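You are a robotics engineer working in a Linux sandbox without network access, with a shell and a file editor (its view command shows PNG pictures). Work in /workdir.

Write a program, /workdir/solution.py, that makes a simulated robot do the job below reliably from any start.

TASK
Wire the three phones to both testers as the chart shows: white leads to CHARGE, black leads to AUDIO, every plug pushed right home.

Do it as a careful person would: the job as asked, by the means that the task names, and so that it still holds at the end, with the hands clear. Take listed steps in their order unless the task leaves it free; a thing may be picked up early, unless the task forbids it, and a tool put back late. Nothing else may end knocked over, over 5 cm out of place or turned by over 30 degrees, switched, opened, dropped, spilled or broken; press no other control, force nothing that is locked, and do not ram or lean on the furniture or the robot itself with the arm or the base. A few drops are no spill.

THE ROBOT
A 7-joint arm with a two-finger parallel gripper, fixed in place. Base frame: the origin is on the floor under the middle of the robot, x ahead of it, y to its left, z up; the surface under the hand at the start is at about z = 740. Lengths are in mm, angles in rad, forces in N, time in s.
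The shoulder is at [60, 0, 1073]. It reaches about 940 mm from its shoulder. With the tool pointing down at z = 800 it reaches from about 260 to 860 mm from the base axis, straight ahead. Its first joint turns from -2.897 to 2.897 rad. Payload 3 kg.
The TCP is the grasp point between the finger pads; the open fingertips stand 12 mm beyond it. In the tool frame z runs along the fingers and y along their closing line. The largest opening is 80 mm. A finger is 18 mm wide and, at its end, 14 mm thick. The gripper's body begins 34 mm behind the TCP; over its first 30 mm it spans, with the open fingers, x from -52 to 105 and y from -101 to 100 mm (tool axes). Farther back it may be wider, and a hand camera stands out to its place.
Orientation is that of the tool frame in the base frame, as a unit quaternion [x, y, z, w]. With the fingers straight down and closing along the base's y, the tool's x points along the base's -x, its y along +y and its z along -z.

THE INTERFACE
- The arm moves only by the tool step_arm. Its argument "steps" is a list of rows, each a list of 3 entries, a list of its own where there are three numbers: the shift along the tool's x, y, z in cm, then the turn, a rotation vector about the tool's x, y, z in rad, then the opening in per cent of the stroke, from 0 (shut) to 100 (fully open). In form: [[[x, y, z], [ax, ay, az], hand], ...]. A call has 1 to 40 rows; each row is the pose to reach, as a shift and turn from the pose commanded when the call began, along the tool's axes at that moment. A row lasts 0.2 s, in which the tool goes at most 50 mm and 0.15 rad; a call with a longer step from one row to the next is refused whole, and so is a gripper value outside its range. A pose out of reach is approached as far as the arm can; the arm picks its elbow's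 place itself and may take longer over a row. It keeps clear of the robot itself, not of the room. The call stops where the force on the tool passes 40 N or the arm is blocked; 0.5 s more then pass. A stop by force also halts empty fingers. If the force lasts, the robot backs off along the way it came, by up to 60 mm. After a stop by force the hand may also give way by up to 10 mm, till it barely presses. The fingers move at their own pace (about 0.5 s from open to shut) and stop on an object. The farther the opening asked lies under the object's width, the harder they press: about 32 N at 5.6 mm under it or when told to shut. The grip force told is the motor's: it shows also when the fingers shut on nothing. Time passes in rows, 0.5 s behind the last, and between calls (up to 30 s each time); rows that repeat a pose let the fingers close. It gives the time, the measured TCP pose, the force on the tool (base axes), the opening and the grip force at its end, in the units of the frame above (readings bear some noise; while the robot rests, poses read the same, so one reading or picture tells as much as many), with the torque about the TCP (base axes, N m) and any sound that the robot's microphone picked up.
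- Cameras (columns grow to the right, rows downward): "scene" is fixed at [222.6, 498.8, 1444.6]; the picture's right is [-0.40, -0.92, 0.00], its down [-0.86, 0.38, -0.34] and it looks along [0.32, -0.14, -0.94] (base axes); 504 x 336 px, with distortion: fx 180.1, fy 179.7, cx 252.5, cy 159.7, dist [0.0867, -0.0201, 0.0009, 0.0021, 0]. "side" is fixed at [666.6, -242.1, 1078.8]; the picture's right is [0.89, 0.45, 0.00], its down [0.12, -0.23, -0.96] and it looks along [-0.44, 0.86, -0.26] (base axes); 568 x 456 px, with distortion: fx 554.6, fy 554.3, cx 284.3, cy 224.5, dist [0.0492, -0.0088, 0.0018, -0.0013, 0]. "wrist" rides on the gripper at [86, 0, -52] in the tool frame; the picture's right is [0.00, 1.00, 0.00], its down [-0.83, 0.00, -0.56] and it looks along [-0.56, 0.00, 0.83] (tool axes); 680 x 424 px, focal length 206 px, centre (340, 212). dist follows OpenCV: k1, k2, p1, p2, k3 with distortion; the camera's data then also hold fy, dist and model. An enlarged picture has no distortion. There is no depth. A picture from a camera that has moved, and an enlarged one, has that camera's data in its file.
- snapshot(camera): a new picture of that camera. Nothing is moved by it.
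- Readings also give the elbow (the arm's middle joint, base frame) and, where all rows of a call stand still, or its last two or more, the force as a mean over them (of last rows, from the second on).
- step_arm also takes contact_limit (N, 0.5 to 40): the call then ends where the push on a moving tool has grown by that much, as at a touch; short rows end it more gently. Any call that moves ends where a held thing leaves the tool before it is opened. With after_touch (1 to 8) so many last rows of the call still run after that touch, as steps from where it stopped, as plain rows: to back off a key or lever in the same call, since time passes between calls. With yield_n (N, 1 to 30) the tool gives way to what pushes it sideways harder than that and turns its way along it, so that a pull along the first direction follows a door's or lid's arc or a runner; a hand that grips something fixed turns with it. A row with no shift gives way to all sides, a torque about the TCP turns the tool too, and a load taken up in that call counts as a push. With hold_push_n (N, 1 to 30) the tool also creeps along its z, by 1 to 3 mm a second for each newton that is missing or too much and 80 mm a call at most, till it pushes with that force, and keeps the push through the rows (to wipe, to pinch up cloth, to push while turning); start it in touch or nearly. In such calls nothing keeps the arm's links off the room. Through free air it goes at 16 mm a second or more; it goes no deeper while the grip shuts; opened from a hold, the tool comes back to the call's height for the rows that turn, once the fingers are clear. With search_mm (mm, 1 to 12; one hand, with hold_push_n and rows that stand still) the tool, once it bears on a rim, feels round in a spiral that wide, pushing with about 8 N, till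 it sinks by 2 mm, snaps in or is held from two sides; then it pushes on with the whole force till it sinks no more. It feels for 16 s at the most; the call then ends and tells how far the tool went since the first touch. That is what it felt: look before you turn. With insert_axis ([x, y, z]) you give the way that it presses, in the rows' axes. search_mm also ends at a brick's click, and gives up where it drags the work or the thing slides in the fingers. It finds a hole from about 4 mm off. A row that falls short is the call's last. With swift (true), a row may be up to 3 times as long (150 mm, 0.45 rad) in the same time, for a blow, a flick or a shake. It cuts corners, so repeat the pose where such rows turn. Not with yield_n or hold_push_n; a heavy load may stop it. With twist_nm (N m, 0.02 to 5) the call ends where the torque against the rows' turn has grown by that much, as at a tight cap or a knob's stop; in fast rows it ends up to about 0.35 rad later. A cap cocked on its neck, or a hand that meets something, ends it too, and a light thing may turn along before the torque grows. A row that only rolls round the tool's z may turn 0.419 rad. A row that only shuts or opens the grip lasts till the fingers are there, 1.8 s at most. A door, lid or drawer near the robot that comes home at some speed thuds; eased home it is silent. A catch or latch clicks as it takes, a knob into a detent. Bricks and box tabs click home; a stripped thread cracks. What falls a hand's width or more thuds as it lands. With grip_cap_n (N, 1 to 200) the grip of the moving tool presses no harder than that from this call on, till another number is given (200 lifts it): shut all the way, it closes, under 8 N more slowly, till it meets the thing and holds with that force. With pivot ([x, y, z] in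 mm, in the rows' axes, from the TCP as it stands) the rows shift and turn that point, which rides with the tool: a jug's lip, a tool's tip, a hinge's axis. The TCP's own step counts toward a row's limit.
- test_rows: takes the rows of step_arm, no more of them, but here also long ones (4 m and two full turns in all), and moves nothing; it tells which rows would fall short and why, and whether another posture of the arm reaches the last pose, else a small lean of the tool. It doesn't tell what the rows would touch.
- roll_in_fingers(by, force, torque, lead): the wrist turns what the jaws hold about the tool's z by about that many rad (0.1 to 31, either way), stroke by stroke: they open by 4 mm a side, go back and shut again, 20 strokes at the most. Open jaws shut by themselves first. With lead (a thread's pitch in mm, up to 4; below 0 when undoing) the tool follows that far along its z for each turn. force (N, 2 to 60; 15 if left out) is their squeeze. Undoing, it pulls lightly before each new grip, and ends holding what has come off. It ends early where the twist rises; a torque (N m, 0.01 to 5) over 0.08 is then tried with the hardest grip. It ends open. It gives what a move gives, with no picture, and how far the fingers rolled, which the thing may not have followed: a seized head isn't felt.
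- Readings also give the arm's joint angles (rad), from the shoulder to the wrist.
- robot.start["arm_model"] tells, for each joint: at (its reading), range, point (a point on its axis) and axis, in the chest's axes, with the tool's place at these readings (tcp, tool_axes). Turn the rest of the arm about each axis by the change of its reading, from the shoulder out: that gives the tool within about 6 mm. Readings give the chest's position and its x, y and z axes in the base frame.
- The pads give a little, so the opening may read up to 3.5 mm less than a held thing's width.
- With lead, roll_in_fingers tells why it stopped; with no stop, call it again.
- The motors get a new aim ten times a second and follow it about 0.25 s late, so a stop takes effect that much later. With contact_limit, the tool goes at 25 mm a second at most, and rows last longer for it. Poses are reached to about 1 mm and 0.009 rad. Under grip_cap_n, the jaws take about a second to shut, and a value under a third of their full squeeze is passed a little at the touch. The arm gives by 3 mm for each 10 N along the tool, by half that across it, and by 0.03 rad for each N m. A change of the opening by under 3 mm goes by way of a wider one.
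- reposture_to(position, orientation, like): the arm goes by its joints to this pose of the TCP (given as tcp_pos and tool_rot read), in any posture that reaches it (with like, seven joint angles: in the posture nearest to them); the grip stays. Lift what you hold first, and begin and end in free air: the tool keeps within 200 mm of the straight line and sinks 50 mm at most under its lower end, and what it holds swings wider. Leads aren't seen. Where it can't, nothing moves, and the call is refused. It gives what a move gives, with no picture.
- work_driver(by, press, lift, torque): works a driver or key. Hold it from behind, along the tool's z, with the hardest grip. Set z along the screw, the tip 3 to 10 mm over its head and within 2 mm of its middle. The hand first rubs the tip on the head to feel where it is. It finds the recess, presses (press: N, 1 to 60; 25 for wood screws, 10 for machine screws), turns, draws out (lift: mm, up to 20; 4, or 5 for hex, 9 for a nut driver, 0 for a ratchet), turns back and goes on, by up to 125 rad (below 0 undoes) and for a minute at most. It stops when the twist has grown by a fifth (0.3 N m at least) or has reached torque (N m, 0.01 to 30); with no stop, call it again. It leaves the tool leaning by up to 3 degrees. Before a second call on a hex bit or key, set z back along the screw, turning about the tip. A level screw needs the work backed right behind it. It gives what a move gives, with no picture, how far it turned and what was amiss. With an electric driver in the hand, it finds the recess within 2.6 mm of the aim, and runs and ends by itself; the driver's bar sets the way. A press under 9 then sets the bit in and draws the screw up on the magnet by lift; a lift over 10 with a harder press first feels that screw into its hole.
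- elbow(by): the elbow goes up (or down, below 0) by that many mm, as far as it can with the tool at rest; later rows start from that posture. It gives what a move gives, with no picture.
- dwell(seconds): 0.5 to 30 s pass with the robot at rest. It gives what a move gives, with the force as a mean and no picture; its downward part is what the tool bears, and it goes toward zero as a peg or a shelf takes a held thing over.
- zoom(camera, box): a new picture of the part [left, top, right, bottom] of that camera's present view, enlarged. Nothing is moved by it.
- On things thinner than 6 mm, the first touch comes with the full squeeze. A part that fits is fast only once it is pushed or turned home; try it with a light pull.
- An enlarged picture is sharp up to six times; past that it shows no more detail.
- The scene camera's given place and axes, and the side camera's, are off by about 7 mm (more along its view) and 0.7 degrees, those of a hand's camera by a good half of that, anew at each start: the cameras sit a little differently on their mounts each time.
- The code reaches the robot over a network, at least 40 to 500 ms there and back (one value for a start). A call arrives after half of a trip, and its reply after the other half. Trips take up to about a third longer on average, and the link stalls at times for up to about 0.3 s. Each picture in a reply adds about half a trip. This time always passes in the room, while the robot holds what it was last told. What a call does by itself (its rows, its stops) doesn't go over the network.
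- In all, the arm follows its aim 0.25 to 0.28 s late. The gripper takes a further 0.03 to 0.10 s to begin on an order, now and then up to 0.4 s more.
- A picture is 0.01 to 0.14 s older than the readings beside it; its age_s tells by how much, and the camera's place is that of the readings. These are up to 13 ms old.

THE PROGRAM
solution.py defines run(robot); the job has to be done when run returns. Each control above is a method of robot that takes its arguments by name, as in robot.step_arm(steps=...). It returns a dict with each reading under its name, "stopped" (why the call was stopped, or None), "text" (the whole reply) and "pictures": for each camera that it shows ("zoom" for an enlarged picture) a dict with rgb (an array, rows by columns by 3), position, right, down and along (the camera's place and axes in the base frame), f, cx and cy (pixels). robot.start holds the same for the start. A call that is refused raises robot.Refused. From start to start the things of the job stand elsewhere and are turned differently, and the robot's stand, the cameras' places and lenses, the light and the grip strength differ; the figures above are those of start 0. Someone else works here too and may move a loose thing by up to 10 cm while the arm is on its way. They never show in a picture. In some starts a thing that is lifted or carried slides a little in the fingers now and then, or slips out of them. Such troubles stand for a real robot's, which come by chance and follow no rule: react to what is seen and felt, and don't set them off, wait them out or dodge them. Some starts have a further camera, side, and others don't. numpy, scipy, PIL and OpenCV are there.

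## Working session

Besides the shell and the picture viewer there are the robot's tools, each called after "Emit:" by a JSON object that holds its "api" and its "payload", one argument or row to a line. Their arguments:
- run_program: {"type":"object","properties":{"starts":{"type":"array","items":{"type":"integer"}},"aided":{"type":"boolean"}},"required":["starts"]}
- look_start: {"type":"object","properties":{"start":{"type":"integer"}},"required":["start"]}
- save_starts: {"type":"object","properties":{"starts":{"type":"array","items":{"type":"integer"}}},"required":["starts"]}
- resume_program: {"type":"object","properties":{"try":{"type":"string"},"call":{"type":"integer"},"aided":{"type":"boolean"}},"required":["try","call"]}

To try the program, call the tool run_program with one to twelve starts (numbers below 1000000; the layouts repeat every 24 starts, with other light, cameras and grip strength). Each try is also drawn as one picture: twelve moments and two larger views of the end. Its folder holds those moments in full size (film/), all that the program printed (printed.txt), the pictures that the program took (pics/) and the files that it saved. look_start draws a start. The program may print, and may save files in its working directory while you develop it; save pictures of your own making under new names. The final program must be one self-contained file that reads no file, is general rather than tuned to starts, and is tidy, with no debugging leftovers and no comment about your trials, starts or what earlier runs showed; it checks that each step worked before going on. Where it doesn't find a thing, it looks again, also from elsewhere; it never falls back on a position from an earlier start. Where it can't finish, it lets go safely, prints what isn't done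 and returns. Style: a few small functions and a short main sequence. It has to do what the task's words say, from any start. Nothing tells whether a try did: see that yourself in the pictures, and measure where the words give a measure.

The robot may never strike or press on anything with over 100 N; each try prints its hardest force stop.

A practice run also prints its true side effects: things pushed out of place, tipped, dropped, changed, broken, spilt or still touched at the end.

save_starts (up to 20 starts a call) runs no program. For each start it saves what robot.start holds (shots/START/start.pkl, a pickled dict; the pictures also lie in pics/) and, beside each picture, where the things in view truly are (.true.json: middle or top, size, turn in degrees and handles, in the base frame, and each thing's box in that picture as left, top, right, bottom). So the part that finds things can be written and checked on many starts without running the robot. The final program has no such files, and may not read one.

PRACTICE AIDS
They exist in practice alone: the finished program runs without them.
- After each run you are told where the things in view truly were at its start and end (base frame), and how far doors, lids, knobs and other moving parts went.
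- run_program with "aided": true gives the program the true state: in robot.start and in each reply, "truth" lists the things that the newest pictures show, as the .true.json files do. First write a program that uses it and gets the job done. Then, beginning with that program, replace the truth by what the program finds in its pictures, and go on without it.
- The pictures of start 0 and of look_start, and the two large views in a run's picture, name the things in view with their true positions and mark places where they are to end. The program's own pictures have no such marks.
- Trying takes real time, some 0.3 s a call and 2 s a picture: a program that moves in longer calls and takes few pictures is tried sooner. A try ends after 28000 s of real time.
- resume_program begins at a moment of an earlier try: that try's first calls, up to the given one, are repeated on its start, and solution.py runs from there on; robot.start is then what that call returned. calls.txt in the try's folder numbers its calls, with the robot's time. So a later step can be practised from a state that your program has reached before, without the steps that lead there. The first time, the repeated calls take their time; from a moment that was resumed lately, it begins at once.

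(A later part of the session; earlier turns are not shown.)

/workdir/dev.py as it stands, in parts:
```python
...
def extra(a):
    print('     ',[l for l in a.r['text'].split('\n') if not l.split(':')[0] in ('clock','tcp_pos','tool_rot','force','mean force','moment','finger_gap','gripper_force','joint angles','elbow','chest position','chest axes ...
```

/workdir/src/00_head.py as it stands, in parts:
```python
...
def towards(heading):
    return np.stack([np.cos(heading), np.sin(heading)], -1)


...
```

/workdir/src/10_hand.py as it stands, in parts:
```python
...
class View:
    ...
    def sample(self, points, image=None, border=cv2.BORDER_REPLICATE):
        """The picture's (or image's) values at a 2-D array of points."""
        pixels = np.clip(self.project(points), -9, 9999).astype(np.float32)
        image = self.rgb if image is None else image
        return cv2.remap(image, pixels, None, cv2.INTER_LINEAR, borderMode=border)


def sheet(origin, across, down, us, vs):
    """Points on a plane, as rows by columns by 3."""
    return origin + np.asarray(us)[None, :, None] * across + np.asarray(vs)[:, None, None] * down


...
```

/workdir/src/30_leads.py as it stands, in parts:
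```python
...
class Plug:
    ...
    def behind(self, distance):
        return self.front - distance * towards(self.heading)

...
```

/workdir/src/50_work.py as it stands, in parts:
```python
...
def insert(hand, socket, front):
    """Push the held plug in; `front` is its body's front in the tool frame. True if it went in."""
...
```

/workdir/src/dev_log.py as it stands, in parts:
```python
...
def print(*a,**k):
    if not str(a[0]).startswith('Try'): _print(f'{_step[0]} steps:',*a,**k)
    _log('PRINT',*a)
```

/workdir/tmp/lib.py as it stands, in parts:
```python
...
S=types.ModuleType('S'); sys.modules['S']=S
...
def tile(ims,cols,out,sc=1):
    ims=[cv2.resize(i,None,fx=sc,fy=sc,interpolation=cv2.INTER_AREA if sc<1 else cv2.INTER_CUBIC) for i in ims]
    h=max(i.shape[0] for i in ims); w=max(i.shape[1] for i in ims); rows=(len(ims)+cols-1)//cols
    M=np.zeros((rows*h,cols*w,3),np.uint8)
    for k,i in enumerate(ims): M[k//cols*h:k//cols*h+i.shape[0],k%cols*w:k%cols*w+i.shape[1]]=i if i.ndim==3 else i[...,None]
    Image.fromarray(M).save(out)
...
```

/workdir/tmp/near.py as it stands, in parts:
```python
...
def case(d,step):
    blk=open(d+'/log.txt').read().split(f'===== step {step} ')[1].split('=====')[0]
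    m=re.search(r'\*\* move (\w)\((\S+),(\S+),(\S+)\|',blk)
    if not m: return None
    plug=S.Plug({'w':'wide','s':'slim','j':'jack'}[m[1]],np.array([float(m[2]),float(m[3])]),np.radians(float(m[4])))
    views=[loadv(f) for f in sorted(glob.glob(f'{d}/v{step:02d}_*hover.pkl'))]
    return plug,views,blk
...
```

```bash
cd /workdir && cat src/50_work.py src/60_main.py src/dev_common.py src/dev_log.py
```

```text
# ---------------------------------------------------------------- handling

# A way to take hold: the hand's pose, the width between the fingers, the way in from the side,
# the range of the opening once they are shut, and whether a plug held so can go into its socket.
Hold = namedtuple("Hold", "pos rot width entry gaps square")


def grip_pose(point, heading, lean=0.0, level=0.0):
    """The pose that has the fingers' ends at a level, on either side of a point."""
    rot = tool_axes(heading, lean)
    return lifted(point, level + 3.5 + 7 * lean) - (FINGERTIP - 3.5) * rot[:, 2], rot


def socket_lean(hand, socket):
    """The least lean with which the hand reaches a socket."""
    return next((lean for lean in (0, 0.1, 0.2) if hand.reaches(*grip_pose((-GRIP_BACK, socket[1]), 0, lean, 32))), 0.3)


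def look_closer(hand, top, plug):
    """The plug's exact pose and kind, and a map round it at the height where it lies."""
    views = look_down(hand, lifted(plug.behind(45), top.z), 200, 2.2, (50, -50))
    eye, colour, fits = top.at("eye", plug.front[None])[0], BUILDS[plug.kind].colour, []
    for z in np.arange(3.5, 45, 6):
        front = eye[:2] + (plug.front - eye[:2]) * (eye[2] - z) / (eye[2] - top.z)
        near = stereo(views, front - 45 * towards(plug.heading), z)
        for kind in (k for k, build in BUILDS.items() if build.colour == colour):
            fit = fit_plug(near, Plug(kind, front, plug.heading), np.arange(-6, 6.1, 1), np.arange(-0.2, 0.21, 0.04), 1.4)
            fits.append((fit_plug(near, fit, np.arange(-1.5, 1.6, 0.25), np.arange(-0.06, 0.07, 0.015), 0.7), near))
        best, near = max(fits, key=lambda f: f[0].score)
        if best.score > 0.6:
            break
    return best, near


def ways_in(near, point, heading, width):
    """[(cost, offset)] of places near a hold where the fingers come down clear of hanging cables."""
    offsets = grid(np.arange(-60, 61, 6), np.arange(-60, 61, 6), [0])
    reach = width / 2 + GRIP_PLAY + FINGER_THICKNESS + 2
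    under = patch(point + offsets[:, :2], heading, np.arange(-12, 13, 2), np.linspace(-reach, reach, 30))
    costs = (1.5 * near.at("air", under).sum(1)).clip(0, 25) + 0.15 * np.linalg.norm(offsets, axis=1)
    return [(costs[k], offsets[k]) for k in costs.argsort()]


def best_hold(hand, near, plug, socket, seated, misses):
    """The best way to take hold: squarely of the plug, else askew, else of the cable behind it."""
    build, level = BUILDS[plug.kind], near.z - 3.5
    spots = [(0, plug.grip, plug.heading, build.width), (6, plug.behind(4), plug.heading, build.width)]
    cable, headings = cable_of(near, plug, 110)
    seen = np.minimum.accumulate(ndimage.maximum_filter1d(near.at(build.colour, cable), 3)) > 0.3
    spots += [(6 + k, cable[k], headings[k], CABLE_WIDTH) for k in range(1, seen.sum() - 1, 2)]
    options = []
    for (cost, point, along, thickness), skew in itertools.product(spots, (0, 0.2, -0.2, 0.4, -0.4, 0.6, -0.6)):
        for square in (True, False) if cost == skew == level == 0 and abs(along) < 1.8 else (False,):
            heading = along + skew if square else wrap(2 * (along + skew)) / 2
            width = thickness / np.cos(skew) + 18 * np.tan(abs(skew))
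            leans = [lean for lean in (0, 0.1, 0.2, 0.3) if lean >= square * socket_lean(hand, socket)]
            poses = (grip_pose(point, heading, lean, level) for lean in leans)
            pos, rot = next((pose for pose in poses if hand.can(*pose, seated)), (None, None))
            if pos is None or point[0] < BENCH_FRONT:
                continue
            effort, entry = next(way for way in ways_in(near, point, heading, width)
                                 if hand.can(pos + way[1] + HOVER * Z, rot, seated))
            missed = sum(np.linalg.norm(pos - miss.pos) < 8 and np.allclose(rot, miss.rot, atol=0.3)
                         and miss.square == square for miss in misses)
            effort += cost + 12 * (not square) + 10 * abs(skew) + 12 * missed + min(0.6 * clutter(near, point, heading, width), 25)
            gaps = thickness - 2.7, thickness + 0.3 if square else width + 1.5 if thickness > CABLE_WIDTH else 4.6
            options.append((effort, Hold(pos, rot, width, entry, gaps, square)))
    if not options:
        raise Trouble("the plug cannot be reached")
    return min(options, key=lambda option: option[0])[1]


def lower(hand, pos):
    """Come down gently to just past a point; how far above it something was met."""
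    hand.go(*(pos + h * Z for h in (8, 5, 3.5, 2, 0.5, -1, -2) if pos[2] + h < hand.aim[0][2]), step=4.5, contact_limit=3)
    return hand.pos[2] - pos[2]


def pinch(hand, hold):
    """Take the hold; True if the fingers got right down beside the thing."""
    over = hold.pos + HOVER * Z
    hand.move((lifted(over + hold.entry, 85), hold.rot), over + hold.entry, opening=hold.width + 2 * GRIP_PLAY, rest=2)
    if hold.entry.any():
        hand.move(over, step=8, rest=2)
    hand.settle(1.0)
    above = lower(hand, hold.pos)
    if above > 5.5:
        raise Trouble("the fingers came down on something")
    hand.go(hand.aim[0] + 0.3 * Z * hand.force[2].clip(1, 6), opening=0, rest=4)
    if not hold.gaps[0] < hand.gap < hold.gaps[1]:
        raise Trouble(f"the fingers shut to {hand.gap} mm")
    return above < 2.5


def let_go(hand):
    """Open a little, draw the fingers straight up, and open them well."""
    if hand.opening == 0:
        hand.go(opening=hand.gap + 4.3, rest=2)
    hand.go(hand.aim[0] + 16 * Z, step=8)
    hand.go(lifted(hand.aim[0], max(hand.aim[0][2], 100)), opening=35, step=20)


def set_aside(hand, top, plug, seated, height):
    """Bring the held lead, at that height, to where its plug can be gripped squarely, and put it down."""
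    (pos, rot), width, pivot = hand.aim, BUILDS[plug.kind].width, plug.behind(190)
    floor = FINGERTIP + 1 + 7 * np.hypot(*rot[:2, 2])
    places = []
    for grip in grid(np.arange(-255, -59, 15), plug.grip[1] + np.arange(-150, 151, 15), [0])[:, :2]:
        shift, ahead = np.linalg.norm(grip - plug.grip), bearing_of(grip - pivot)
        spin = turn(Z, np.clip(wrap(ahead - plug.heading), *np.array([-1.7, 1.7]) - bearing_of(-rot[:, 0])))
        end = lifted(grip + (spin @ (pos - lifted(plug.grip, 0)))[:2], floor)
        if shift > 25 and abs(grip[1]) < 320 and end[0] > BENCH_FRONT and hand.can(end, spin @ rot, seated):
            square = abs(ahead) < 1.6 and all(hand.can(*grip_pose(grip + [12, 0], ahead + off, 0.1), seated) for off in (-0.15, 0.15))
            crowd = clutter(top, grip, ahead, width + 10) + clutter(top, grip, ahead, width - 20)
            crossed = top.at("taken", np.linspace(pos[:2], end[:2], int(shift))[10:]).sum()
            places.append((shift + abs(np.linalg.norm(grip - pivot) - 176) + 40 * abs(ahead) + 300 * (not square)
                           + min(crowd, 150) + 5 * min(crossed, 20), end, spin @ rot))
    if not places:
        raise Trouble("there is no room for the plug")
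    _, end, end_rot = min(places, key=lambda place: place[0])
    back = pos + 0.6 * min(end[0] - pos[0], 0) * X
    hand.move(lifted(pos, height), lifted(back, height), (lifted(end, height), end_rot), end + 7 * Z, step=12)
    lower(hand, end + 2 * Z)


def push(hand, distance):
    """Push toward the rig until something stops the hand firmly, and ease off."""
    hand.go(hand.aim[0] + distance * X, step=1.5, contact_limit=max(16 + min(hand.force[0], 0), 3))
    hand.go(hand.aim[0] + 0.2 * min(hand.force[0] + 3, 0) * X)


def insert(hand, socket, front):
    """Push the held plug in; `front` is its body's front in the tool frame. True if it went in."""
    def standing_out():
        return -(hand.pos + hand.rot @ front)[0]

    tip = BUILDS[socket[0]].tip
    hand.go(hand.aim[0] + (standing_out() + 3) * X, step=2, contact_limit=5)
    if standing_out() > tip - 1.5:
        hand.go(hand.aim[0] - 1 * X)
        hand.go(rest=3, hold_push_n=10, search_mm=4, insert_axis=(X @ hand.aim[1]).tolist())
        hand.aim = hand.pos, hand.aim[1]
    if standing_out() < tip - 1.5:
        push(hand, standing_out() + 7)
    return standing_out() < 3


def plug_in(hand, top, plug, hold, socket, seated):
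    """Carry the held plug to its socket and push it home; if it will not go in, put it down."""
    build, gap = BUILDS[plug.kind], hand.gap
    front = (lifted(plug.front, build.height / 2) - hand.pos) @ hand.rot * [1, 0, 1]
    rot = turn(Z, -plug.heading) @ hold.rot
    ready = mouth(socket) - (build.tip + 4) * X - rot @ front
    start = hand.aim[0] + HOVER * Z
    hand.move(start, start + hold.entry, lifted(start + hold.entry, CARRY_HEIGHT), step=12)
    hand.move((lifted(ready - 50 * X, CARRY_HEIGHT), rot), ready + [-10, 0, 18], ready - 10 * X, step=20, rest=2)
    hand.move(ready, rest=2)
    hand.settle()
    if abs(hand.gap - gap) > 1.5:
        raise Trouble("the plug slipped out")
    if not insert(hand, socket, front):
        hand.move(ready - 15 * X, step=4)
        set_aside(hand, top, Plug(plug.kind, (ready + rot @ front)[:2] - [15, 0], 0.0), seated, CARRY_HEIGHT)
        raise Trouble("the plug did not go in")


def seat_gap(hand, socket):
    """How far the plug in a socket stands out from home, or None if there is no plug."""
    build = BUILDS[socket[0]]
    view, = look_down(hand, mouth(socket) - 30 * X, 170, 4)
    top = TopView((-100, socket[1] - 50), (0, socket[1] + 50), 0.25, SOCKET_HEIGHT).add(view)
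    xs, half = np.arange(-55, -12, 0.25), build.width / 2 + 1
    strip = top.at(build.colour, sheet(socket[1] * Y, X, Y, xs, np.arange(-half, half + 0.1, 0.25))[..., :2])
    widths = 0.25 * strip.sum(0)
    rear = -build.length - 0.3 * build.height * (-build.length - view.eye[0]) / (view.eye[2] - SOCKET_HEIGHT)
    gaps = np.arange(-2, build.tip + 1, 0.1)
    models = [np.interp(xs + gap - rear, [-BOOT - 0.3, -BOOT + 0.3, -0.4, 0.4], [CABLE_WIDTH, 4.4, 5.6, build.width])
              for gap in gaps]
    fits = [np.corrcoef(model, widths + 1e-6 * xs)[0, 1] for model in models]
    if max(fits) < 0.8 or widths[-20:].mean() < 0.5 * build.width:
        return None
    return gaps[np.argmax(fits)]


def push_again(hand, socket, gap):
    """Grip a plug that stands out of its socket by its boot, and push it home."""
    lean = socket_lean(hand, socket)
    pos, rot = grip_pose((-gap - BUILDS[socket[0]].length - 11 - 8 * lean, socket[1]), 0, lean, SOCKET_HEIGHT - 4)
    hand.move((pos + 60 * Z, rot), pos + HOVER * Z, opening=14, rest=2)
    hand.settle()
    if lower(hand, pos + 2 * Z) < 1.5:
        hand.go(opening=0, rest=4)
        push(hand, gap + 9)
    let_go(hand)


def is_home(hand, socket):
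    """Look whether the socket has a plug, and push that home if it stands out."""
    gap = seat_gap(hand, socket)
    for allowed in (0.8, 1.2, 1.2):
        if gap is not None and gap > allowed:
            push_again(hand, socket, gap)
            gap = seat_gap(hand, socket)
    return gap is not None


# ---------------------------------------------------------------- the job

class Job:
    """What is known so far: the filled sockets, which ends belong together, and what did not work."""

    def __init__(self, hand, links):
        self.hand, self.links = hand, links
        self.seated, self.tried = set(), set()
        self.leads, self.doubts, self.misses, self.idle = [], [], [], 0

    def check_sockets(self):
        self.seated = {socket for socket in SOCKETS if socket in self.tried and is_home(self.hand, socket)}

    def choose(self):
        """Look over the bench: its map, the plug to take next and the socket for it."""
        self.idle += 1
        top, plugs, more = survey(self.hand, self.seated, self.doubts, (90, 0, -90)[self.idle % 3])
        if more or self.idle % 4 == 3:
            self.check_sockets()
            self.doubts = []
            plugs = loose_plugs(top, self.seated, self.doubts)[0]
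        begun = [s for link in self.links for s in link if self.seated.intersection(link) == {s}]
        self.leads = pair_up(top, plugs, begun, self.leads)
        return top, *next_move(top, self.leads, self.links, self.seated, self.misses)

    def step(self):
        """Put one plug in, or move one to where it can be gripped."""
        hand = self.hand
        top, seen, socket = self.choose()
        plug, near = look_closer(hand, top, seen)
        if plug.kind != seen.kind or plug.score < 0.25:
            self.doubts.append((seen, plug))
            raise Trouble("the plug is not where it was")
        self.idle = 0
        hold = best_hold(hand, near, plug, socket, self.seated, self.misses)
        self.misses.append(hold)
        if pinch(hand, hold) and hold.square:
            self.tried.add(socket)
            plug_in(hand, top, plug, hold, socket, self.seated)
            self.leads = [tuple(socket if end is seen else end for end in lead) for lead in self.leads]
            let_go(hand)
            if is_home(hand, socket):
                self.seated.add(socket)
                self.misses.pop()
        else:
            set_aside(hand, top, plug, self.seated, hand.aim[0][2] + 6)
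            let_go(hand)

    def wire(self):
        for _ in range(MAX_STEPS):
            try:
                self.step()
                if len(self.seated) == len(SOCKETS):
                    self.check_sockets()
                    if len(self.seated) == len(SOCKETS):
                        return
            except Trouble as trouble:
                print("Trying again:", trouble)
                let_go(self.hand)
        raise Trouble(f"these sockets are still empty: {[s for s in SOCKETS if s not in self.seated]}")


def run(robot):
    hand = Hand(robot)
    try:
        find_rig(hand)
        Job(hand, read_chart(hand, calibrate(hand))).wire()
        print("All twelve plugs are home.")
    except Trouble as trouble:
        print("Not done:", trouble)
    hand.rise(200)
# ---- development only
import pickle as _pk, time as _time, functools as _ft
from PIL import Image as _Im
np.set_printoptions(precision=2, suppress=True, linewidth=170)
def _save_view(name, v, **extra):
    _Im.fromarray(v.rgb).save(name + '.png', compress_level=3)
    _pk.dump(dict(picture={k: x for k, x in v.picture.items() if k != 'rgb'}, eye=v.eye, axes=v.axes, **extra), open(name + '.pkl', 'wb'))
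def _trace(name, show=lambda r: r):
    f = globals()[name]
    @_ft.wraps(f)
    def g(*a, **k):
        t = _time.process_time(); r = f(*a, **k)
        print(f'  [{name} {_time.process_time()-t:.1f}s]', show(r)); return r
    globals()[name] = g
_logf=None
def _log(*a):
    global _logf
    if _logf is None: _logf=open('log.txt','w')
    _logf.write(' '.join(map(str,a))+'\n'); _logf.flush()
_ncall=[0]
def _why(s): return '' if not s else 'touch' if 'changed by as much' in s else 'STOP '+s[:160]
class _Spy:
    def __init__(s,robot): s._r=robot; s.start=robot.start; s.Refused=robot.Refused; s.hand=None; s.truth=robot.start.get('truth')
    def __getattr__(s,name):
        f=getattr(s._r,name)
        def g(**k):
            r=f(**k); _ncall[0]+=1
            if r.get('truth'): s.truth=r['truth']
            if name not in('zoom','snapshot','test_rows') and s.hand:
                h=s.hand; old=h.reading; h.reading=r
                o=' '.join(f'{a[:7]}={np.round(b,1)}' for a,b in k.items() if a not in('steps','position','orientation'))
                hd=np.degrees(np.arctan2(h.rot[0,1]*-1,h.rot[1,1]))
                _log(f"{_ncall[0]} t{r['clock']:.0f} {name[:6]} n{len(k.get('steps',[]))} {o or ''} pos {np.round(h.pos,1)} h{hd:.0f} F {np.round(h.force,1)} gap {h.gap} J {np.round(r['joint angles'],1)} {_why(r['stopped'])} {r.get('sound') or ''}")
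                if 'search_mm' in k or 'heard' in r['text'] or 'sound' in r['text']: _log('   TEXT',' | '.join(l for l in r['text'].split('\n') if not l.startswith(('clock','tcp','tool_','force','moment','finger','gripper','joint','elbow','chest'))))
                h.reading=old
            return r
        return g
_Hand_init=Hand.__init__
def _init(self,robot):
    spy=_Spy(robot); spy.hand=self; _Hand_init(self,spy)
Hand.__init__=_init
MAX_STEPS=22
def _fmt(e): return f'{e.kind[0]}({e.front[0]:.0f},{e.front[1]:.0f},{np.degrees(e.heading):.0f}|{e.score*100:.0f})' if isinstance(e,Plug) else f'[{e[0][0]}{e[1]:.0f}]'
def _hook(name, after=None, before=None):
    f=globals()[name]
    def g(*a,**k):
        if before: before(*a,**k)
        t=_time.process_time()
        try: r=f(*a,**k)
        except Trouble as e: _log(f'!! {name}: {e}'); raise
        if after: after(r,_time.process_time()-t,*a,**k)
        return r
    globals()[name]=g
_H=[None]; _tag=['x']; _step=[0]
_look=Hand.look
def _look2(self,*a,**k):
    v=_look(self,*a,**k); _H[0]=self
    _pk.dump(dict(picture={k: x for k, x in v.picture.items() if k != 'rgb'}, eye=v.eye, axes=v.axes, pos=self.pos, rot=self.rot, truth=_truth(self), rgb=cv2.imencode('.jpg',v.rgb,[1,97,cv2.IMWRITE_JPEG_SAMPLING_FACTOR,cv2.IMWRITE_JPEG_SAMPLING_FACTOR_444])[1]), open(f'v{_step[0]:02d}_{_ncall[0]:04d}_{_tag[0]}.pkl','wb'))
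    return v
Hand.look=_look2
def _truth(h):
    out=[]
    for t in h.robot.truth or []:
        if 'plug' in t['name']:
            c=(np.array(t['centre'])-h.origin)@h.axes; out.append((t['name'].split()[0],c,wrap(np.radians(t['yaw']+90)-np.arctan2(h.axes[1,0],h.axes[0,0])),t['tilt']))
    return out
def _near_truth(h,p):
    T=_truth(h)
    if not T: return ''
    n,c,hd,tilt=min(T,key=lambda t:np.linalg.norm(t[1][:2]-p[:2])); f=c[:2]+{'wide':11.5,'slim':11,'black':8}[n]*towards(hd)
    return f' TRUE {n} front {np.round(f,1)} z{c[2]:.1f} h{np.degrees(hd):.0f} tilt{tilt}' if np.linalg.norm(c[:2]-p[:2])<25 else ''
def _settag(t):
    def f(*a,**k): _tag[0]=t
    return f
def _sv(hand,seated,doubts,y):
    _tag[0]='survey'; _step[0]+=1; _log(f'===== step {_step[0]} call {_ncall[0]} seated',' '.join(_fmt(s) for s in SOCKETS if s in seated),'y',y); _pk.dump((hand.origin,hand.axes,hand.mount,hand.shoulder,set(seated)),open(f'f{_step[0]:02d}.pkl','wb'))
_hook('survey',before=_sv,after=lambda r,t,*a,**k:_log(f'** survey {t:.1f}s',' '.join(map(_fmt,r[1])),'extra' if r[2] else ''))
_hook('pair_up',after=lambda r,t,*a:_log(f'** leads {t:.1f}s',' '.join(_fmt(a)+'~'+_fmt(b) for a,b in r)))
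_hook('next_move',after=lambda r,t,*a:_log(f'** move',_fmt(r[0]),'->',_fmt(r[1])))
_hook('look_closer',before=_settag('hover'),after=lambda r,t,h,top,p:_log(f'** exact {t:.1f}s',_fmt(r[0]),np.round(r[0].front,1),'z',r[1].z,_near_truth(h,r[0].grip)))
_hook('best_hold',after=lambda r,t,h,near,p,*a:_log(f'** hold {t:.1f}s','SQUARE' if r.square else 'aside',np.round(r.pos),f'h{np.degrees(bearing_of(-r.rot[:,0])):.0f} lean {np.hypot(*r.rot[:2,2]):.1f} w{r.width:.1f} entry',r.entry[:2],'clutter',round(float(clutter(near,r.pos[:2],bearing_of(-r.rot[:,0]),r.width)))))
_hook('set_aside',before=lambda *a:_log('** set_aside',_fmt(a[2])),after=lambda r,t,h,*a:_log(f'** put down {t:.1f}s',np.round(h.pos)))
_hook('plug_in')
_hook('push_again',before=lambda h,s,g:_log('** push again',_fmt(s),round(g,1)))
def _pinched(r,t,h,hold):
    _tag[0]='grip'; h.look(h.pos+h.rot@[0,0,9],6); _log('** gripped',r,'gap',h.gap,'above',round(h.pos[2]-hold.pos[2],1),_near_truth(h,h.pos))
_hook('pinch',after=_pinched)
def _pre(h,s,front):
    _tag[0]='held'; h.look(h.pos+h.rot@[0,0,9],6); _log('** ready:',_fmt(s),'front at',np.round(h.pos+h.rot@front-[0,s[1],35],1),_near_truth(h,h.pos))
_hook('insert',before=_pre,after=lambda r,t,h,s,front:_log('** pushed',r,np.round(h.pos+h.rot@front-[0,s[1],35],1)))
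_hook('seat_gap',before=_settag('seat'),after=lambda r,t,h,s:_log('** seat',_fmt(s),r if r is None else round(r,2),_near_truth(h,mouth(s)-[10,0,0])))
_hook('calibrate',after=lambda r,t,h:_log('** frame',h.origin,h.mount[:3],np.degrees(h.mount[3:]),h.shoulder))
_hook('read_chart',after=lambda r,t,*a:_log('** links',[(a[1],b[1]) for a,b in r]))
_print=print
def print(*a,**k):
    if not str(a[0]).startswith('Try'): _print(f'{_step[0]} steps:',*a,**k)
    _log('PRINT',*a)
```

```bash
cd /workdir && cat tmp/lib.py tmp/steps.py tmp/near.py tmp/sv.py tmp/show.py; ls runs; ls runs/016* | head -40; nproc
```

```text
import sys,pickle,glob,os,numpy as np,cv2,time
from PIL import Image
sys.path.insert(0,'/workdir')
import types
S=types.ModuleType('S'); sys.modules['S']=S
for f in sorted(glob.glob('/workdir/src/[0-9]*.py')): exec(compile(open(f).read(),f,'exec'),S.__dict__)
np.set_printoptions(precision=2, suppress=True, linewidth=170)
def load(name):
    d=pickle.load(open(name+'.pkl','rb')); v=S.View.__new__(S.View)
    v.rgb=np.array(Image.open(name+'.png').convert('RGB')); v.picture=d['picture']; v.f=d['picture']['f']; v.centre=np.array([d['picture']['cx'],d['picture']['cy']]); v.eye=d['eye']; v.axes=d['axes']; v.extra=d
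    return v
def gathered():
    out={}
    for d in sorted(glob.glob('/workdir/runs/01[123]_start*')):
        if os.path.exists(d+'/s_r4.pkl'): out[int(d.split('start')[1])]=d
    return dict(sorted(out.items()))
def up(im): return np.ascontiguousarray(im[::-1,::-1])
def tile(ims,cols,out,sc=1):
    ims=[cv2.resize(i,None,fx=sc,fy=sc,interpolation=cv2.INTER_AREA if sc<1 else cv2.INTER_CUBIC) for i in ims]
    h=max(i.shape[0] for i in ims); w=max(i.shape[1] for i in ims); rows=(len(ims)+cols-1)//cols
    M=np.zeros((rows*h,cols*w,3),np.uint8)
    for k,i in enumerate(ims): M[k//cols*h:k//cols*h+i.shape[0],k%cols*w:k%cols*w+i.shape[1]]=i if i.ndim==3 else i[...,None]
    Image.fromarray(M).save(out)
def loadv(name):
    d=pickle.load(open(name,'rb')); v=S.View.__new__(S.View)
    v.rgb=cv2.imdecode(d['rgb'],1); v.picture=d['picture']; v.f=d['picture']['f']; v.centre=np.array([d['picture']['cx'],d['picture']['cy']]); v.eye=d['eye']; v.axes=d['axes']; v.extra=d; v.name=name
    return v
import sys,re,glob
for a in sys.argv[1:]:
    d=glob.glob('/workdir/runs/'+a.split(':')[0])[0]; lo,hi=map(int,a.split(':')[1].split('-')) if ':' in a else (0,999)
    print('#####',d.split('/')[-1])
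    for blk in open(d+'/log.txt').read().split('===== step ')[1:]:
        n=int(blk.split()[0]); out=[]
        if not lo<=n<=hi: continue
        seats=[]
        for l in blk.split('\n'):
            if l.startswith('** survey') and 'extra' in l: out.append('EXTRA')
            if l.startswith('** move'): out.append(l[8:].replace(' -> ','>'))
            if l.startswith('** exact'):
                m=re.search(r'\|(\d+)\).* z ([\d.]+)',l); out.append('x'+m[1]+('' if m[2]=='3.5' else '@z'+m[2]))
            if l.startswith('** hold'):
                m=re.search(r'(SQUARE|aside) \[(.*?)\] h(\S+) lean (\S+) w(\S+) entry \[(.*?)\] clutter (\d+)',l); e=[round(float(x)) for x in m[6].split()]
                out.append(('' if m[1]=='SQUARE' else f'ASIDE w{float(m[5]):.0f} ')+(f'e{e} ' if any(e) else '')+(f'c{m[7]}' if m[7]!='0' else ''))
            if l.startswith('** gripped False'): out.append('HIGH')
            if l.startswith('!!') and (not out or l.split(': ')[1][:30] not in out[-1]): out.append('!'+l.split(': ')[1][:44])
            if l.startswith('** seat'):
                p=l.split(); 
                if p[3]=='None' or float(p[3])>0.8: out.append(p[2]+p[3])
                seats.append(1)
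            if l.startswith('** push again'): out.append('PUSH')
            if 'search_' in l: out.append('SEARCH')
            if 'STOP' in l: out.append('STOP')
            if l.startswith('** pushed True'): out.append('in')
        print(n,' '.join(o for o in out if o), f'({len(seats)} seats)' if len(seats)>3 else '')
import sys; sys.path.insert(0,'/workdir/tmp')
from lib import *
import re
def case(d,step):
    blk=open(d+'/log.txt').read().split(f'===== step {step} ')[1].split('=====')[0]
    m=re.search(r'\*\* move (\w)\((\S+),(\S+),(\S+)\|',blk)
    if not m: return None
    plug=S.Plug({'w':'wide','s':'slim','j':'jack'}[m[1]],np.array([float(m[2]),float(m[3])]),np.radians(float(m[4])))
    views=[loadv(f) for f in sorted(glob.glob(f'{d}/v{step:02d}_*hover.pkl'))]
    return plug,views,blk
def rig(im): return np.ascontiguousarray(np.swapaxes(im,0,1)[::-1,::-1])
if __name__=='__main__':
    ims=[]
    for a in sys.argv[2:]:
        d,st=a.split(':'); d=glob.glob('/workdir/runs/'+d)[0]
        plug,views,blk=case(d,int(st)); mid=plug.behind(45)
        near=S.stereo(views,mid,3.5)
        c=lambda im: rig(im)[40:330,95:385]
        for v in views:
            t=S.TopView(mid-120,mid+120,0.5,3.5); ims.append(c(t.flatten(v)[0]))
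        t.add(v); ims.append(c(np.uint8(255*np.dstack([t.maps['white'],t.maps['black'],1-t.maps['seen']]))))
        ims.append(c(np.uint8(255*np.dstack([near.maps['white'],near.maps['black'],near.maps['air']]))))
        cv2.putText(ims[-1],a,(3,15),0,0.5,(255,255,255),1)
    tile(ims,4,sys.argv[1],1.0)
import sys; sys.path.insert(0,'/workdir/tmp')
from lib import *
def mosaic(d,step,low=(-380,-400),high=(60,400),cell=1.0):
    top=S.TopView(low,np.array(high),cell); M=np.zeros((*top.size[::-1],3),np.uint8); got=np.zeros(M.shape[:2],bool)
    for f in sorted(glob.glob(f'{d}/v{step:02d}_*survey.pkl')):
        v=loadv(f); rgb,shown=top.flatten(v); allin=rgb.sum(2)>0
        px=v.project(np.stack([*np.meshgrid(top.low[0]+np.arange(top.size[0])*cell,top.low[1]+np.arange(top.size[1])*cell),np.full(M.shape[:2],4.)],-1))
        ins=((px>=0)&(px<S.PICTURE-1)).all(-1)&~got; M[ins]=rgb[ins]; got|=ins
    return np.ascontiguousarray(M.transpose(1,0,2)[::-1,::-1])
if __name__=='__main__':
    out,cols,sc=sys.argv[1],int(sys.argv[2]),float(sys.argv[3]); ims=[]
    for a in sys.argv[4:]:
        d,steps=a.split(':'); d=glob.glob('/workdir/runs/'+d)[0]
        for s in steps.split(','):
            m=mosaic(d,int(s)); cv2.putText(m,f'{os.path.basename(d)}:{s}',(3,20),0,0.6,(255,0,255),2); ims.append(m)
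    tile(ims,cols,out,sc)
import sys; sys.path.insert(0,'/workdir/tmp')
from lib import *
out,cols,sc=sys.argv[1],int(sys.argv[2]),float(sys.argv[3])
ims=[]
for f in sys.argv[4:]:
    i=up(loadv(f).rgb); cv2.putText(i,'/'.join(f.split('/')[-2:])[:-4],(3,22),0,0.7,(255,0,255),2); ims.append(i)
tile(ims,cols,out,sc)
002_start1
004_start2
005_start2
006_start2
007_start2
008_start2
009_start2
010_start0
010_start12
010_start23
010_start8
011_start0
011_start1
011_start10
011_start11
011_start2
011_start3
011_start4
011_start5
011_start6
011_start7
011_start8
011_start9
012_start13
012_start14
012_start15
012_start16
012_start17
012_start18
012_start19
012_start20
012_start21
012_start22
012_start23
012_start5
013_start12
013_start18
013_start22
013_start8
014_start13
014_start2
014_start20
014_start5
015_start20
016_start1
016_start10
016_start11
016_start12
016_start2
016_start3
016_start4
016_start5
016_start6
016_start7
016_start8
016_start9
runs/016_start1:
calls.txt
f01.pkl
f02.pkl
f03.pkl
f04.pkl
f05.pkl
f06.pkl
f07.pkl
f08.pkl
f09.pkl
f10.pkl
f11.pkl
f12.pkl
f13.pkl
f14.pkl
f15.pkl
f16.pkl
f17.pkl
f18.pkl
f19.pkl
f20.pkl
f21.pkl
f22.pkl
film
film.png
log.txt
pics
printed.txt
solution.py
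v00_0002_x.pkl
v00_0004_x.pkl
v00_0006_x.pkl
v00_0008_x.pkl
v00_0010_x.pkl
v00_0012_x.pkl
v00_0014_x.pkl
v00_0016_x.pkl
v00_0019_x.pkl
v01_0021_survey.pkl
2
```

View /workdir/start0/pics/000_side.png

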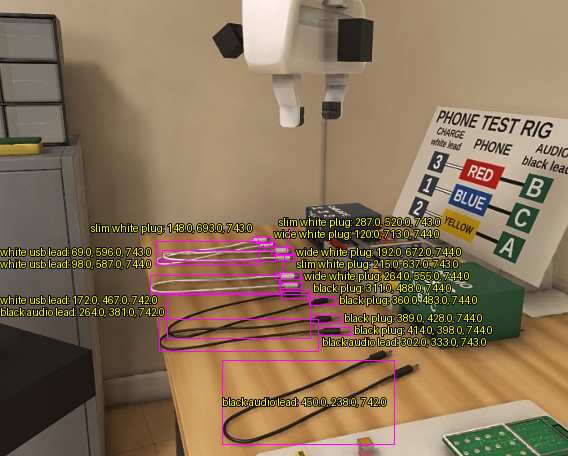

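```bash
cd /workdir && python3 tmp/steps.py 016_start1 016_start2 016_start3 016_start4 016_start5 016_start6 | cut -c1-150
```

```text
##### 016_start1
1 w(-32,123,-4|94)>[w166] x63 
2 EXTRA j(-54,-157,15|100)>[j-166] x92 in 
3 j(-65,-116,3|89)>[j-110] x93 in 
4 w(-33,122,-4|92)>[w166] x64 c7 SEARCH STOP in [w166]2.0 PUSH 
5 s(-35,81,-6|96)>[s89] x81 in 
6 s(-100,3,14|99)>[s-83] x98 c18 HIGH 
7 j(-63,-234,-36|79)>[j-198] x78 ASIDE w12  
8 j(-45,-16,-29|95)>[j62] x68 c3 in 
9 j(-76,-94,-32|86)>[j-198] x71 in [j-198]None 
10 s(-35,242,-10|98)>[s3] x69 in 
11 w(-28,287,37|90)>[w230] x53 
12 s(-105,-60,-8|99)>[s-83] x59 in 
13 w(-108,44,11|88)>[w198] x62 
14 j(-125,-286,-60|78)>[j-230] x65 c141 !the fingers came down on something 
15 j(-130,-306,-60|74)>[j-230] x60 ASIDE w22 c1 
16 w(-108,48,29|95)>[w198] x57 
17 !no lead was found for the open links 
18 [j-198]None w(-29,287,37|91)>[w230] x53@z9.5 (8 seats)
19 w(-107,48,29|93)>[w198] x66 e[0, 24] c23 HIGH 
20 w(-53,255,58|79)>[w230] x63@z15.5 
21 w(-86,-9,7|78)>[w198] x55 e[0, -12] c20 HIGH 
22 w(-91,-61,-17|97)>[w198] x68 c3 SEARCH STOP in 
##### 016_start2
1 w(-111,156,3|97)>[w166] x88 c12 in 
2 s(-111,114,3|99)>[s89] x86 in 
3 j(-69,-80,-4|93)>[j-230] x92 in 
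4 j(-66,-35,26|92)>[j-24] x93 in 
5 w(-61,53,3|98)>[w198] x89 c5 SEARCH STOP in 
6 s(-60,7,-23|99)>[s-83] x76 in 
7 j(-95,-130,-10|92)>[j-110] x94 in 
8 j(-101,-171,3|90)>[j-166] x96 e[6, 6]  in 
9 j(-13,-292,37|86)>[j-198] x72 in 
10 j(-36,-263,0|87)>[j62] x98 in 
11 s(-29,234,-8|90)>[s3] x88 in 
12 w(-25,280,37|90)>[w230] x53@z9.5 
13 !no lead was found for the open links 
14 w(-24,280,35|95)>[w230] x46 ASIDE w25  (11 seats)
15 w(-101,325,65|91)>[w230] x88 SEARCH STOP in (13 seats)
##### 016_start3
1 w(-42,74,-2|95)>[w166] x84 in 
2 s(-44,31,-4|90)>[s89] x81 in 
3 j(-123,-188,-30|85)>[j62] x65 in 
4 j(-149,-225,-66|79)>[j-198] x60 in [j-198]None 
5 j(-59,-52,3|96)>[j-230] x95 in 
6 j(-65,-15,4|92)>[j-24] x89 in 
7 j(-73,-145,11|56)>[j-166] x51 ASIDE w12 c5 
8 s(-80,195,-32|91)>[s3] x79 in 
9 w(-54,238,29|97)>[w230] x61 
10 j(-183,-147,-34|54)>[j-198] x36 !the fingers shut to 2.9 mm 
11 j(-74,-183,-8|57)>[j-198] x20 
12 j(-127,-166,-19|51)>[j-198] x25@z9.5 ASIDE w16 c3 !the fingers shut to 2.7 mm 
13 j(-42,-219,-28|57)>[j-198] x61 e[-6, -12]  STOP SEARCH STOP !the plug did not go in 
14 j(-168,-154,-49|51)>[j-198] x35 !the fingers shut to 2.8 mm 
15 w(-58,159,-2|74)>[w198] x83 e[-6, 0] c16 SEARCH STOP in [w198]4.2 PUSH 
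16 w(-35,261,33|98)>[w230] x70@z15.5 
17 s(-61,118,-2|75)>[s-83] x86 e[6, 12]  in 
18 w(-48,249,52|94)>[w230] x52@z9.5 
19 j(-68,-232,-34|89)>[j-110] x67 e[-6, -6]  in 
20 j(-36,-183,3|80)>[j-166] x85 e[0, 18]  in 
21 !no lead was found for the open links 
22 !no lead was found for the open links 
##### 016_start4
1 w(-76,71,4|93)>[w230] x51 
2 EXTRA w(-76,72,7|96)>[w166] x55 
3 j(-62,-136,11|98)>[j-166] x95 in 
4 j(-69,-93,9|94)>[j-110] x93 in 
5 w(-76,71,7|95)>[w230] x54@z9.5 
6 j(-91,-223,-8|96)>[j-198] x94 in 
7 j(-98,-265,-10|80)>[j62] x96 in 
8 w(-29,155,-19|81)>[w166] x63 
9 w(-13,309,-13|83)>[w166] x60 
10 j(-75,-65,-2|86)>[j-230] x94 in (5 seats)
11 j(-70,-23,-14|89)>[j-24] x79 ASIDE w3  
12 j(-34,-15,-2|97)>[j-24] x92 in 
13 w(-76,71,7|99)>[w230] x60 
14 w(-29,155,-19|84)>[w166] x66 
15 w(-76,71,5|97)>[w198] x69 c2 STOP in (7 seats)
16 s(-71,26,-19|99)>[s-83] x78 e[-6, 0]  in 
17 w(-30,157,-21|95)>[w166] x64 
18 w(-13,309,-12|87)>[w166] x61 
19 w(-13,309,-12|86)>[w230] x61 in [w230]0.9 PUSH (10 seats)
20 s(-22,272,15|83)>[s3] x59 ASIDE w3 c2 
21 s(-79,252,93|75)>[s3] x65 ASIDE w21  
22 s(-132,255,129|87)>[s3] x71 ASIDE w12  
##### 016_start5
1 w(-81,143,-19|93)>[w166] x58 
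2 w(-49,278,-6|97)>[w166] x77 in 
3 s(-45,240,39|93)>[s89] x50 ASIDE w21  
4 s(-96,102,-21|92)>[s89] x63 in 
5 EXTRA w(-91,37,-13|96)>[w230] x72 c7 in 
6 EXTRA s(-101,-9,-45|91)>[s3] x77 in (4 seats)
7 j(-73,-128,-12|75)>[j-110] x80 in 
8 j(-84,-171,-12|92)>[j-166] x87 STOP !the fingers shut to 10.6 mm 
9 j(-83,-171,-12|91)>[j-166] x85 in 
10 j(-75,-36,-10|93)>[j62] x78 in 
11 j(-84,-77,-14|90)>[j-198] x82 in [j-198]None 
12 j(65,-322,-10|96)>[j-230] x89 ASIDE w16  
13 EXTRA [j-198]None !no lead was found for the open links (8 seats)
14 !no lead was found for the open links 
15 [j-166]None [j-198]None !no lead was found for the open links (8 seats)
16 EXTRA [j-166]None [j-198]None !no lead was found for the open links (8 seats)
17 !no lead was found for the open links 
18 !no lead was found for the open links 
19 [j-166]None [j-198]None !no lead was found for the open links (8 seats)
20 j(41,-270,-10|99)>[j-24] x84 ASIDE w7  
21 EXTRA [j-166]None [j-198]None !no lead was found for the open links (8 seats)
22 !no lead was found for the open links 
##### 016_start6
1 w(-82,160,0|92)>[w166] x58 c8 in 
2 s(-83,117,5|98)>[s89] x58 c1 in 
3 j(-112,-221,14|84)>[j62] x94 in 
4 j(-133,-203,-62|75)>[j-198] x65@z9.5 ASIDE w8 e[6, -6] c2 STOP !the fingers shut to 0.0 mm 
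5 j(-132,-203,-68|81)>[j-198] x76@z9.5 ASIDE w16  
6 j(-168,-221,-98|82)>[j-198] x78 in [j-198]None 
7 j(-45,-74,9|95)>[j-230] x95 in 
8 j(-50,-32,7|94)>[j-24] x93 in 
9 j(-145,-67,33|48)>[j-198] x11 
10 j(-208,-135,155|50)>[j-198] x29 ASIDE w12  !the fingers shut to 2.6 mm 
11 j(-204,-133,157|45)>[j-198] x15 
12 j(9,-424,-2|62)>[j-198] x19@z9.5 
13 [j-198]None j(10,-424,-2|61)>[j-198] x27@z9.5 ASIDE w3  !the fingers came down on something (6 seats)
14 j(-101,-175,149|51)>[j-198] x21@z21.5 
15 j(10,-424,-2|56)>[j-198] x25@z9.5 ASIDE w3  !the fingers came down on something 
16 j(15,-425,-4|54)>[j-198] x32@z9.5 ASIDE w11 c1 !the fingers came down on something 
17 s(-71,192,-34|94)>[s-83] x69 in 
18 w(-61,227,50|96)>[w198] x59@z9.5 
19 w(-56,54,15|74)>[w230] x67 e[6, 0] c6 STOP !the arm fell short (stopped in row 9 
20 STOP STOP STOP STOP !the arm fell short (stopped in row 3 
21 w(-80,200,54|58)>[w198] x60@z9.5 
22 EXTRA [w230]None [j62]None [j-198]None w(-83,193,57|71)>[w198] x77@z15.5 (8 seats)
```

```bash
cd /workdir && python3 tmp/steps.py 016_start7 016_start8 016_start9 016_start10 016_start11 016_start12 | cut -c1-150
```

```text
##### 016_start7
1 j(-72,-68,24|93)>[j-230] x93 in 
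2 j(-91,-32,35|95)>[j-24] x90 in 
3 w(-67,168,-25|94)>[w198] x69 c16 in 
4 s(-86,129,-25|99)>[s-83] x86 c1 in 
5 w(-34,60,-13|97)>[w166] x82 c2 SEARCH STOP in 
6 s(-44,19,-10|98)>[s89] x89 in 
7 s(-33,247,-2|97)>[s3] x98 in 
8 w(-32,294,39|93)>[w230] x84 ASIDE w25  
9 w(-98,327,63|95)>[w230] x88 SEARCH STOP in 
10 j(-30,-144,33|79)>[j-110] x79 ASIDE w16 c23 HIGH 
11 j(-83,-140,24|88)>[j-110] x91 in 
12 j(-54,-186,-4|83)>[j-166] x87 ASIDE w3 e[-6, 0]  
13 j(-74,-221,-17|87)>[j-166] x75 e[-6, 0]  in 
14 j(45,-325,15|92)>[j-198] x90 ASIDE w16  
15 j(21,-284,20|97)>[j-198] x93 ASIDE w12  
16 j(-60,-230,47|88)>[j-198] x93 in 
17 j(-129,-112,106|55)>[j62] x43@z9.5 ASIDE w16 e[-6, -6] c2 STOP !the arm fell short (stopped in row 10 
18 j(-120,-163,110|61)>[j62] x65 ASIDE w8  
19 j(-157,-163,125|68)>[j62] x64 ASIDE w8  
20 j(-125,-145,115|66)>[j62] x60 ASIDE w8  
21 j(-156,-159,127|68)>[j62] x62 ASIDE w16  
22 j(-122,-140,104|61)>[j62] x62 !the plug did not go in 
##### 016_start8
1 j(-78,-57,24|89)>[j-230] x93 in 
2 j(-96,-18,41|94)>[j-24] x95 in 
3 s(-84,215,-10|100)>[s-83] x91 c15 in 
4 w(-130,222,58|100)>[w198] x88 in 
5 j(-95,-122,9|91)>[j-110] x98 in 
6 j(-90,-163,15|85)>[j-166] x95 in 
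7 w(-104,74,29|92)>[w230] x89 c168 !the fingers came down on something 
8 s(-104,46,22|100)>[s3] x97 c121 !the fingers came down on something 
9 w(-104,75,31|92)>[w230] x85 c164 !the fingers came down on something 
10 s(-104,46,22|100)>[s3] x98 ASIDE w3 c3 
11 s(-92,43,33|100)>[s3] x95 in 
12 w(-101,76,24|79)>[w230] x75 ASIDE w20 c18 STOP !the fingers shut to 1.5 mm 
13 w(-104,96,30|96)>[w230] x82 c154 HIGH 
14 w(-77,46,9|95)>[w230] x91 ASIDE w32 c1 STOP 
15 w(-66,31,15|92)>[w230] x62 
16 j(21,-281,-14|97)>[j-198] x67 ASIDE w11  
17 EXTRA w(-66,31,15|94)>[w230] x62 (7 seats)
18 EXTRA w(-67,30,11|82)>[w230] x64@z9.5 (7 seats)
19 w(-66,30,14|89)>[w230] x62 (7 seats)
20 EXTRA w(-66,31,15|96)>[w230] x62 (7 seats)
21 j(-71,-179,35|100)>[j62] x92 in 
22 EXTRA w(-66,30,15|69)>[w230] x53 (8 seats)
##### 016_start9
1 j(-44,-118,3|95)>[j-110] x92 in 
2 j(-34,-159,9|90)>[j-166] x96 in 
3 j(-152,-203,-6|84)>[j-198] x91 STOP in 
4 j(-144,-154,-10|61)>[j62] x62 ASIDE w16 c2 
5 j(-142,-155,26|82)>[j62] x89 e[-18, 12]  HIGH 
6 j(-113,-173,24|69)>[j62] x77 e[0, -18] c11 HIGH 
7 j(-85,-189,13|83)>[j62] x88 e[-6, -6]  in 
8 j(-69,-61,-17|93)>[j-230] x82 in 
9 j(-56,-21,-21|92)>[j-24] x80 in 
10 s(-76,25,58|99)>[s3] x77 ASIDE w16 e[18, -6]  
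11 STOP STOP STOP !the arm fell short (stopped in row 2 
12 s(-126,26,86|100)>[s3] x91 in 
13 !the arm fell short (None) 
14 EXTRA [j62]None [j-24]None [j-198]None w(-88,75,26|98)>[w230] x61 ASIDE w3 e[-6, 0]  !the fingers shut to 0.0 mm (7 seats)
15 w(-96,130,-14|77)>[w166] x59 e[-12, 0] c18 SEARCH STOP in 
16 w(-84,90,43|96)>[w230] x83 ASIDE w3 c1 
17 w(-35,-73,-19|97)>[w230] x82 ASIDE w3 e[-12, -12] c1 !the fingers shut to 0.0 mm 
18 w(-27,-70,-10|98)>[w230] x91 e[0, -6] c9 HIGH 
19 w(-72,-14,15|77)>[w230] x56 
20 w(9,319,-4|53)>[w230] x64 ASIDE w20  
21 w(-39,312,-25|50)>[w230] x66 
22 s(3,276,-10|95)>[s89] x79 in 
##### 016_start10
1 j(-84,-49,7|93)>[j-230] x91 STOP in 
2 j(-90,-4,41|96)>[j-24] x86 in 
3 w(-43,181,14|97)>[w230] x88 c6 in 
4 s(-35,138,13|99)>[s3] x98 HIGH 
5 s(-92,191,43|97)>[s3] x84 SEARCH STOP in 
6 j(-83,-137,-2|92)>[j-110] x89 in 
7 j(-84,-179,4|91)>[j-166] x93 e[0, 6]  in 
8 w(-108,142,9|97)>[w198] x84 c11 in 
9 s(-108,100,9|98)>[s-83] x95 c81 HIGH 
10 s(-119,129,14|98)>[s-83] x92 c1 in 
11 w(-39,86,0|95)>[w166] x85 c6 SEARCH STOP in 
12 s(-36,45,5|93)>[s89] x98 in 
13 j(-62,-297,-13|86)>[j-198] x79 in 
14 j(-49,-263,-47|66)>[j62] x70 ASIDE w16 e[0, -6]  
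15 j(-111,-318,-77|62)>[j62] x61 in (13 seats)
##### 016_start11
1 w(-87,61,-8|97)>[w230] x59 
2 EXTRA w(-89,62,-8|93)>[w230] x60 
3 j(-80,-141,28|91)>[j-166] x94 in 
4 j(-105,-96,22|91)>[j-110] x95 in 
5 w(-88,61,-8|97)>[w230] x59@z9.5 
6 s(-95,135,-19|91)>[s89] x78 in 
7 w(-80,173,-19|96)>[w166] x63 
8 EXTRA w(-80,174,-19|88)>[w166] x64 
9 w(-80,174,-17|91)>[w166] x65@z9.5 
10 j(-77,-50,18|91)>[j-230] x90 in 
11 j(-90,-8,41|97)>[j-24] x92 in 
12 w(-89,61,-8|98)>[w198] x77 e[0, -12] c2 in 
13 w(-36,182,-19|97)>[w166] x66 
14 EXTRA s(-95,17,-28|98)>[s-83] x63 in (7 seats)
15 w(-24,187,-8|93)>[w166] x66@z9.5 
16 w(11,330,18|86)>[w230] x84 
17 EXTRA w(-24,186,-8|80)>[w166] x61 (7 seats)
18 w(11,329,20|86)>[w230] x71 
19 EXTRA w(-24,186,-8|80)>[w166] x62 (7 seats)
20 w(11,330,18|86)>[w230] x71 
21 EXTRA w(-23,186,-8|81)>[w166] x65 (7 seats)
22 w(11,330,18|89)>[w230] x76 
##### 016_start12
1 j(-75,-161,-8|90)>[j-166] x92 in 
2 j(-67,-120,-12|84)>[j-110] x80 in 
3 s(-51,27,-12|99)>[s3] x82 in 
4 w(-35,65,-14|98)>[w230] x65 c12 in 
5 j(-62,-222,15|86)>[j-198] x99 in [j-198]None 
6 j(-76,-27,-4|93)>[j-24] x90 in 
7 j(-81,-69,0|92)>[j-230] x96 in 
8 w(-37,144,-21|99)>[w198] x62 
9 !no lead was found for the open links 
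10 [j-198]None w(-37,143,-19|84)>[w166] x63 c6 SEARCH STOP in (8 seats)
11 s(-28,97,-25|93)>[s89] x71 ASIDE w16  
12 s(-90,60,-42|99)>[s89] x81 e[6, 6]  in 
13 w(-77,148,11|92)>[w198] x67 ASIDE w32  
14 w(15,335,35|89)>[w198] x57@z9.5 
15 s(-78,230,26|68)>[s-83] x43 ASIDE w21 e[6, 18] c4 
16 s(-61,183,-6|84)>[s-83] x78 e[0, 6] c8 SEARCH STOP in 
17 EXTRA [w230]None [w166]1.5 PUSH [j-198]None w(-81,176,80|79)>[w198] x63 ASIDE w32 e[-12, 12] c18 HIGH (11 seats)
18 w(-60,216,84|95)>[w230] x82 !the plug cannot be reached 
19 w(-60,217,84|93)>[w230] x81 !the plug cannot be reached 
20 w(-60,216,84|95)>[w230] x82 !the plug cannot be reached 
21 w(-60,216,86|92)>[w230] x87 !the plug cannot be reached 
22 w(-60,216,84|95)>[w230] x81 !the plug cannot be reached 
```

```bash
cd /workdir && cat > tmp/cases.py <<'EOF'
import sys; sys.path.insert(0,'/workdir/tmp')
from lib import *
from near import case, rig
OFF={'wide':11.5,'slim':11,'black':8}
def truth_near(T,p):
    if not T: return None
    n,c,hd,tilt=min(T,key=lambda t:np.linalg.norm(t[1][:2]-p))
    if np.linalg.norm(c[:2]-p)>25: return None
    return ({'black':'jack'}.get(n,n),c[:2]+OFF[n]*S.towards(hd),hd,c[2],tilt)
def all_cases(pat='016_start*'):
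    out=[]
    for d in sorted(glob.glob('/workdir/runs/'+pat)):
        for f in sorted(glob.glob(d+'/f*.pkl')):
            if not os.path.basename(f)[1:3].isdigit(): continue
            st=int(os.path.basename(f)[1:3]); c=case(d,st)
            if not c or len(c[1])!=2: continue
            plug,views,blk=c
            T=(views[0].extra['truth'] or [])+(views[1].extra['truth'] or [])
            out.append((f'{d.split("/")[-1]}:{st}',plug,views,truth_near(T,plug.behind(10))))
    return out
if __name__=='__main__':
    C=all_cases(); print(len(C),sum(c[3] is not None for c in C))
    ims=[]
    for name,plug,views,t in C:
        if t and t[0]=='wide' and len(ims)<48 and int(name.split(':')[1])%2==0:
            for v in views:
                a,l=np.r_[S.towards(t[2]),0],np.r_[S.towards(t[2]+np.pi/2),0]
                im=v.sample(S.sheet(np.r_[t[1],t[3]],-l,-a,np.arange(-17,17,0.25),np.arange(-15,40,0.25)))
                for u in (0,24): cv2.line(im,(0,60+u*4),(12,60+u*4),(255,0,0),1)
                for w in (-8,8): cv2.line(im,(68+w*4,200),(68+w*4,219),(255,0,0),1)
                cv2.putText(im,name[9:],(2,10),0,0.35,(255,0,255),1); ims.append(im)
    tile(ims,12,'/workdir/tmp/o.png')
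EOF
python3 tmp/cases.py
```

```text
233 187
```

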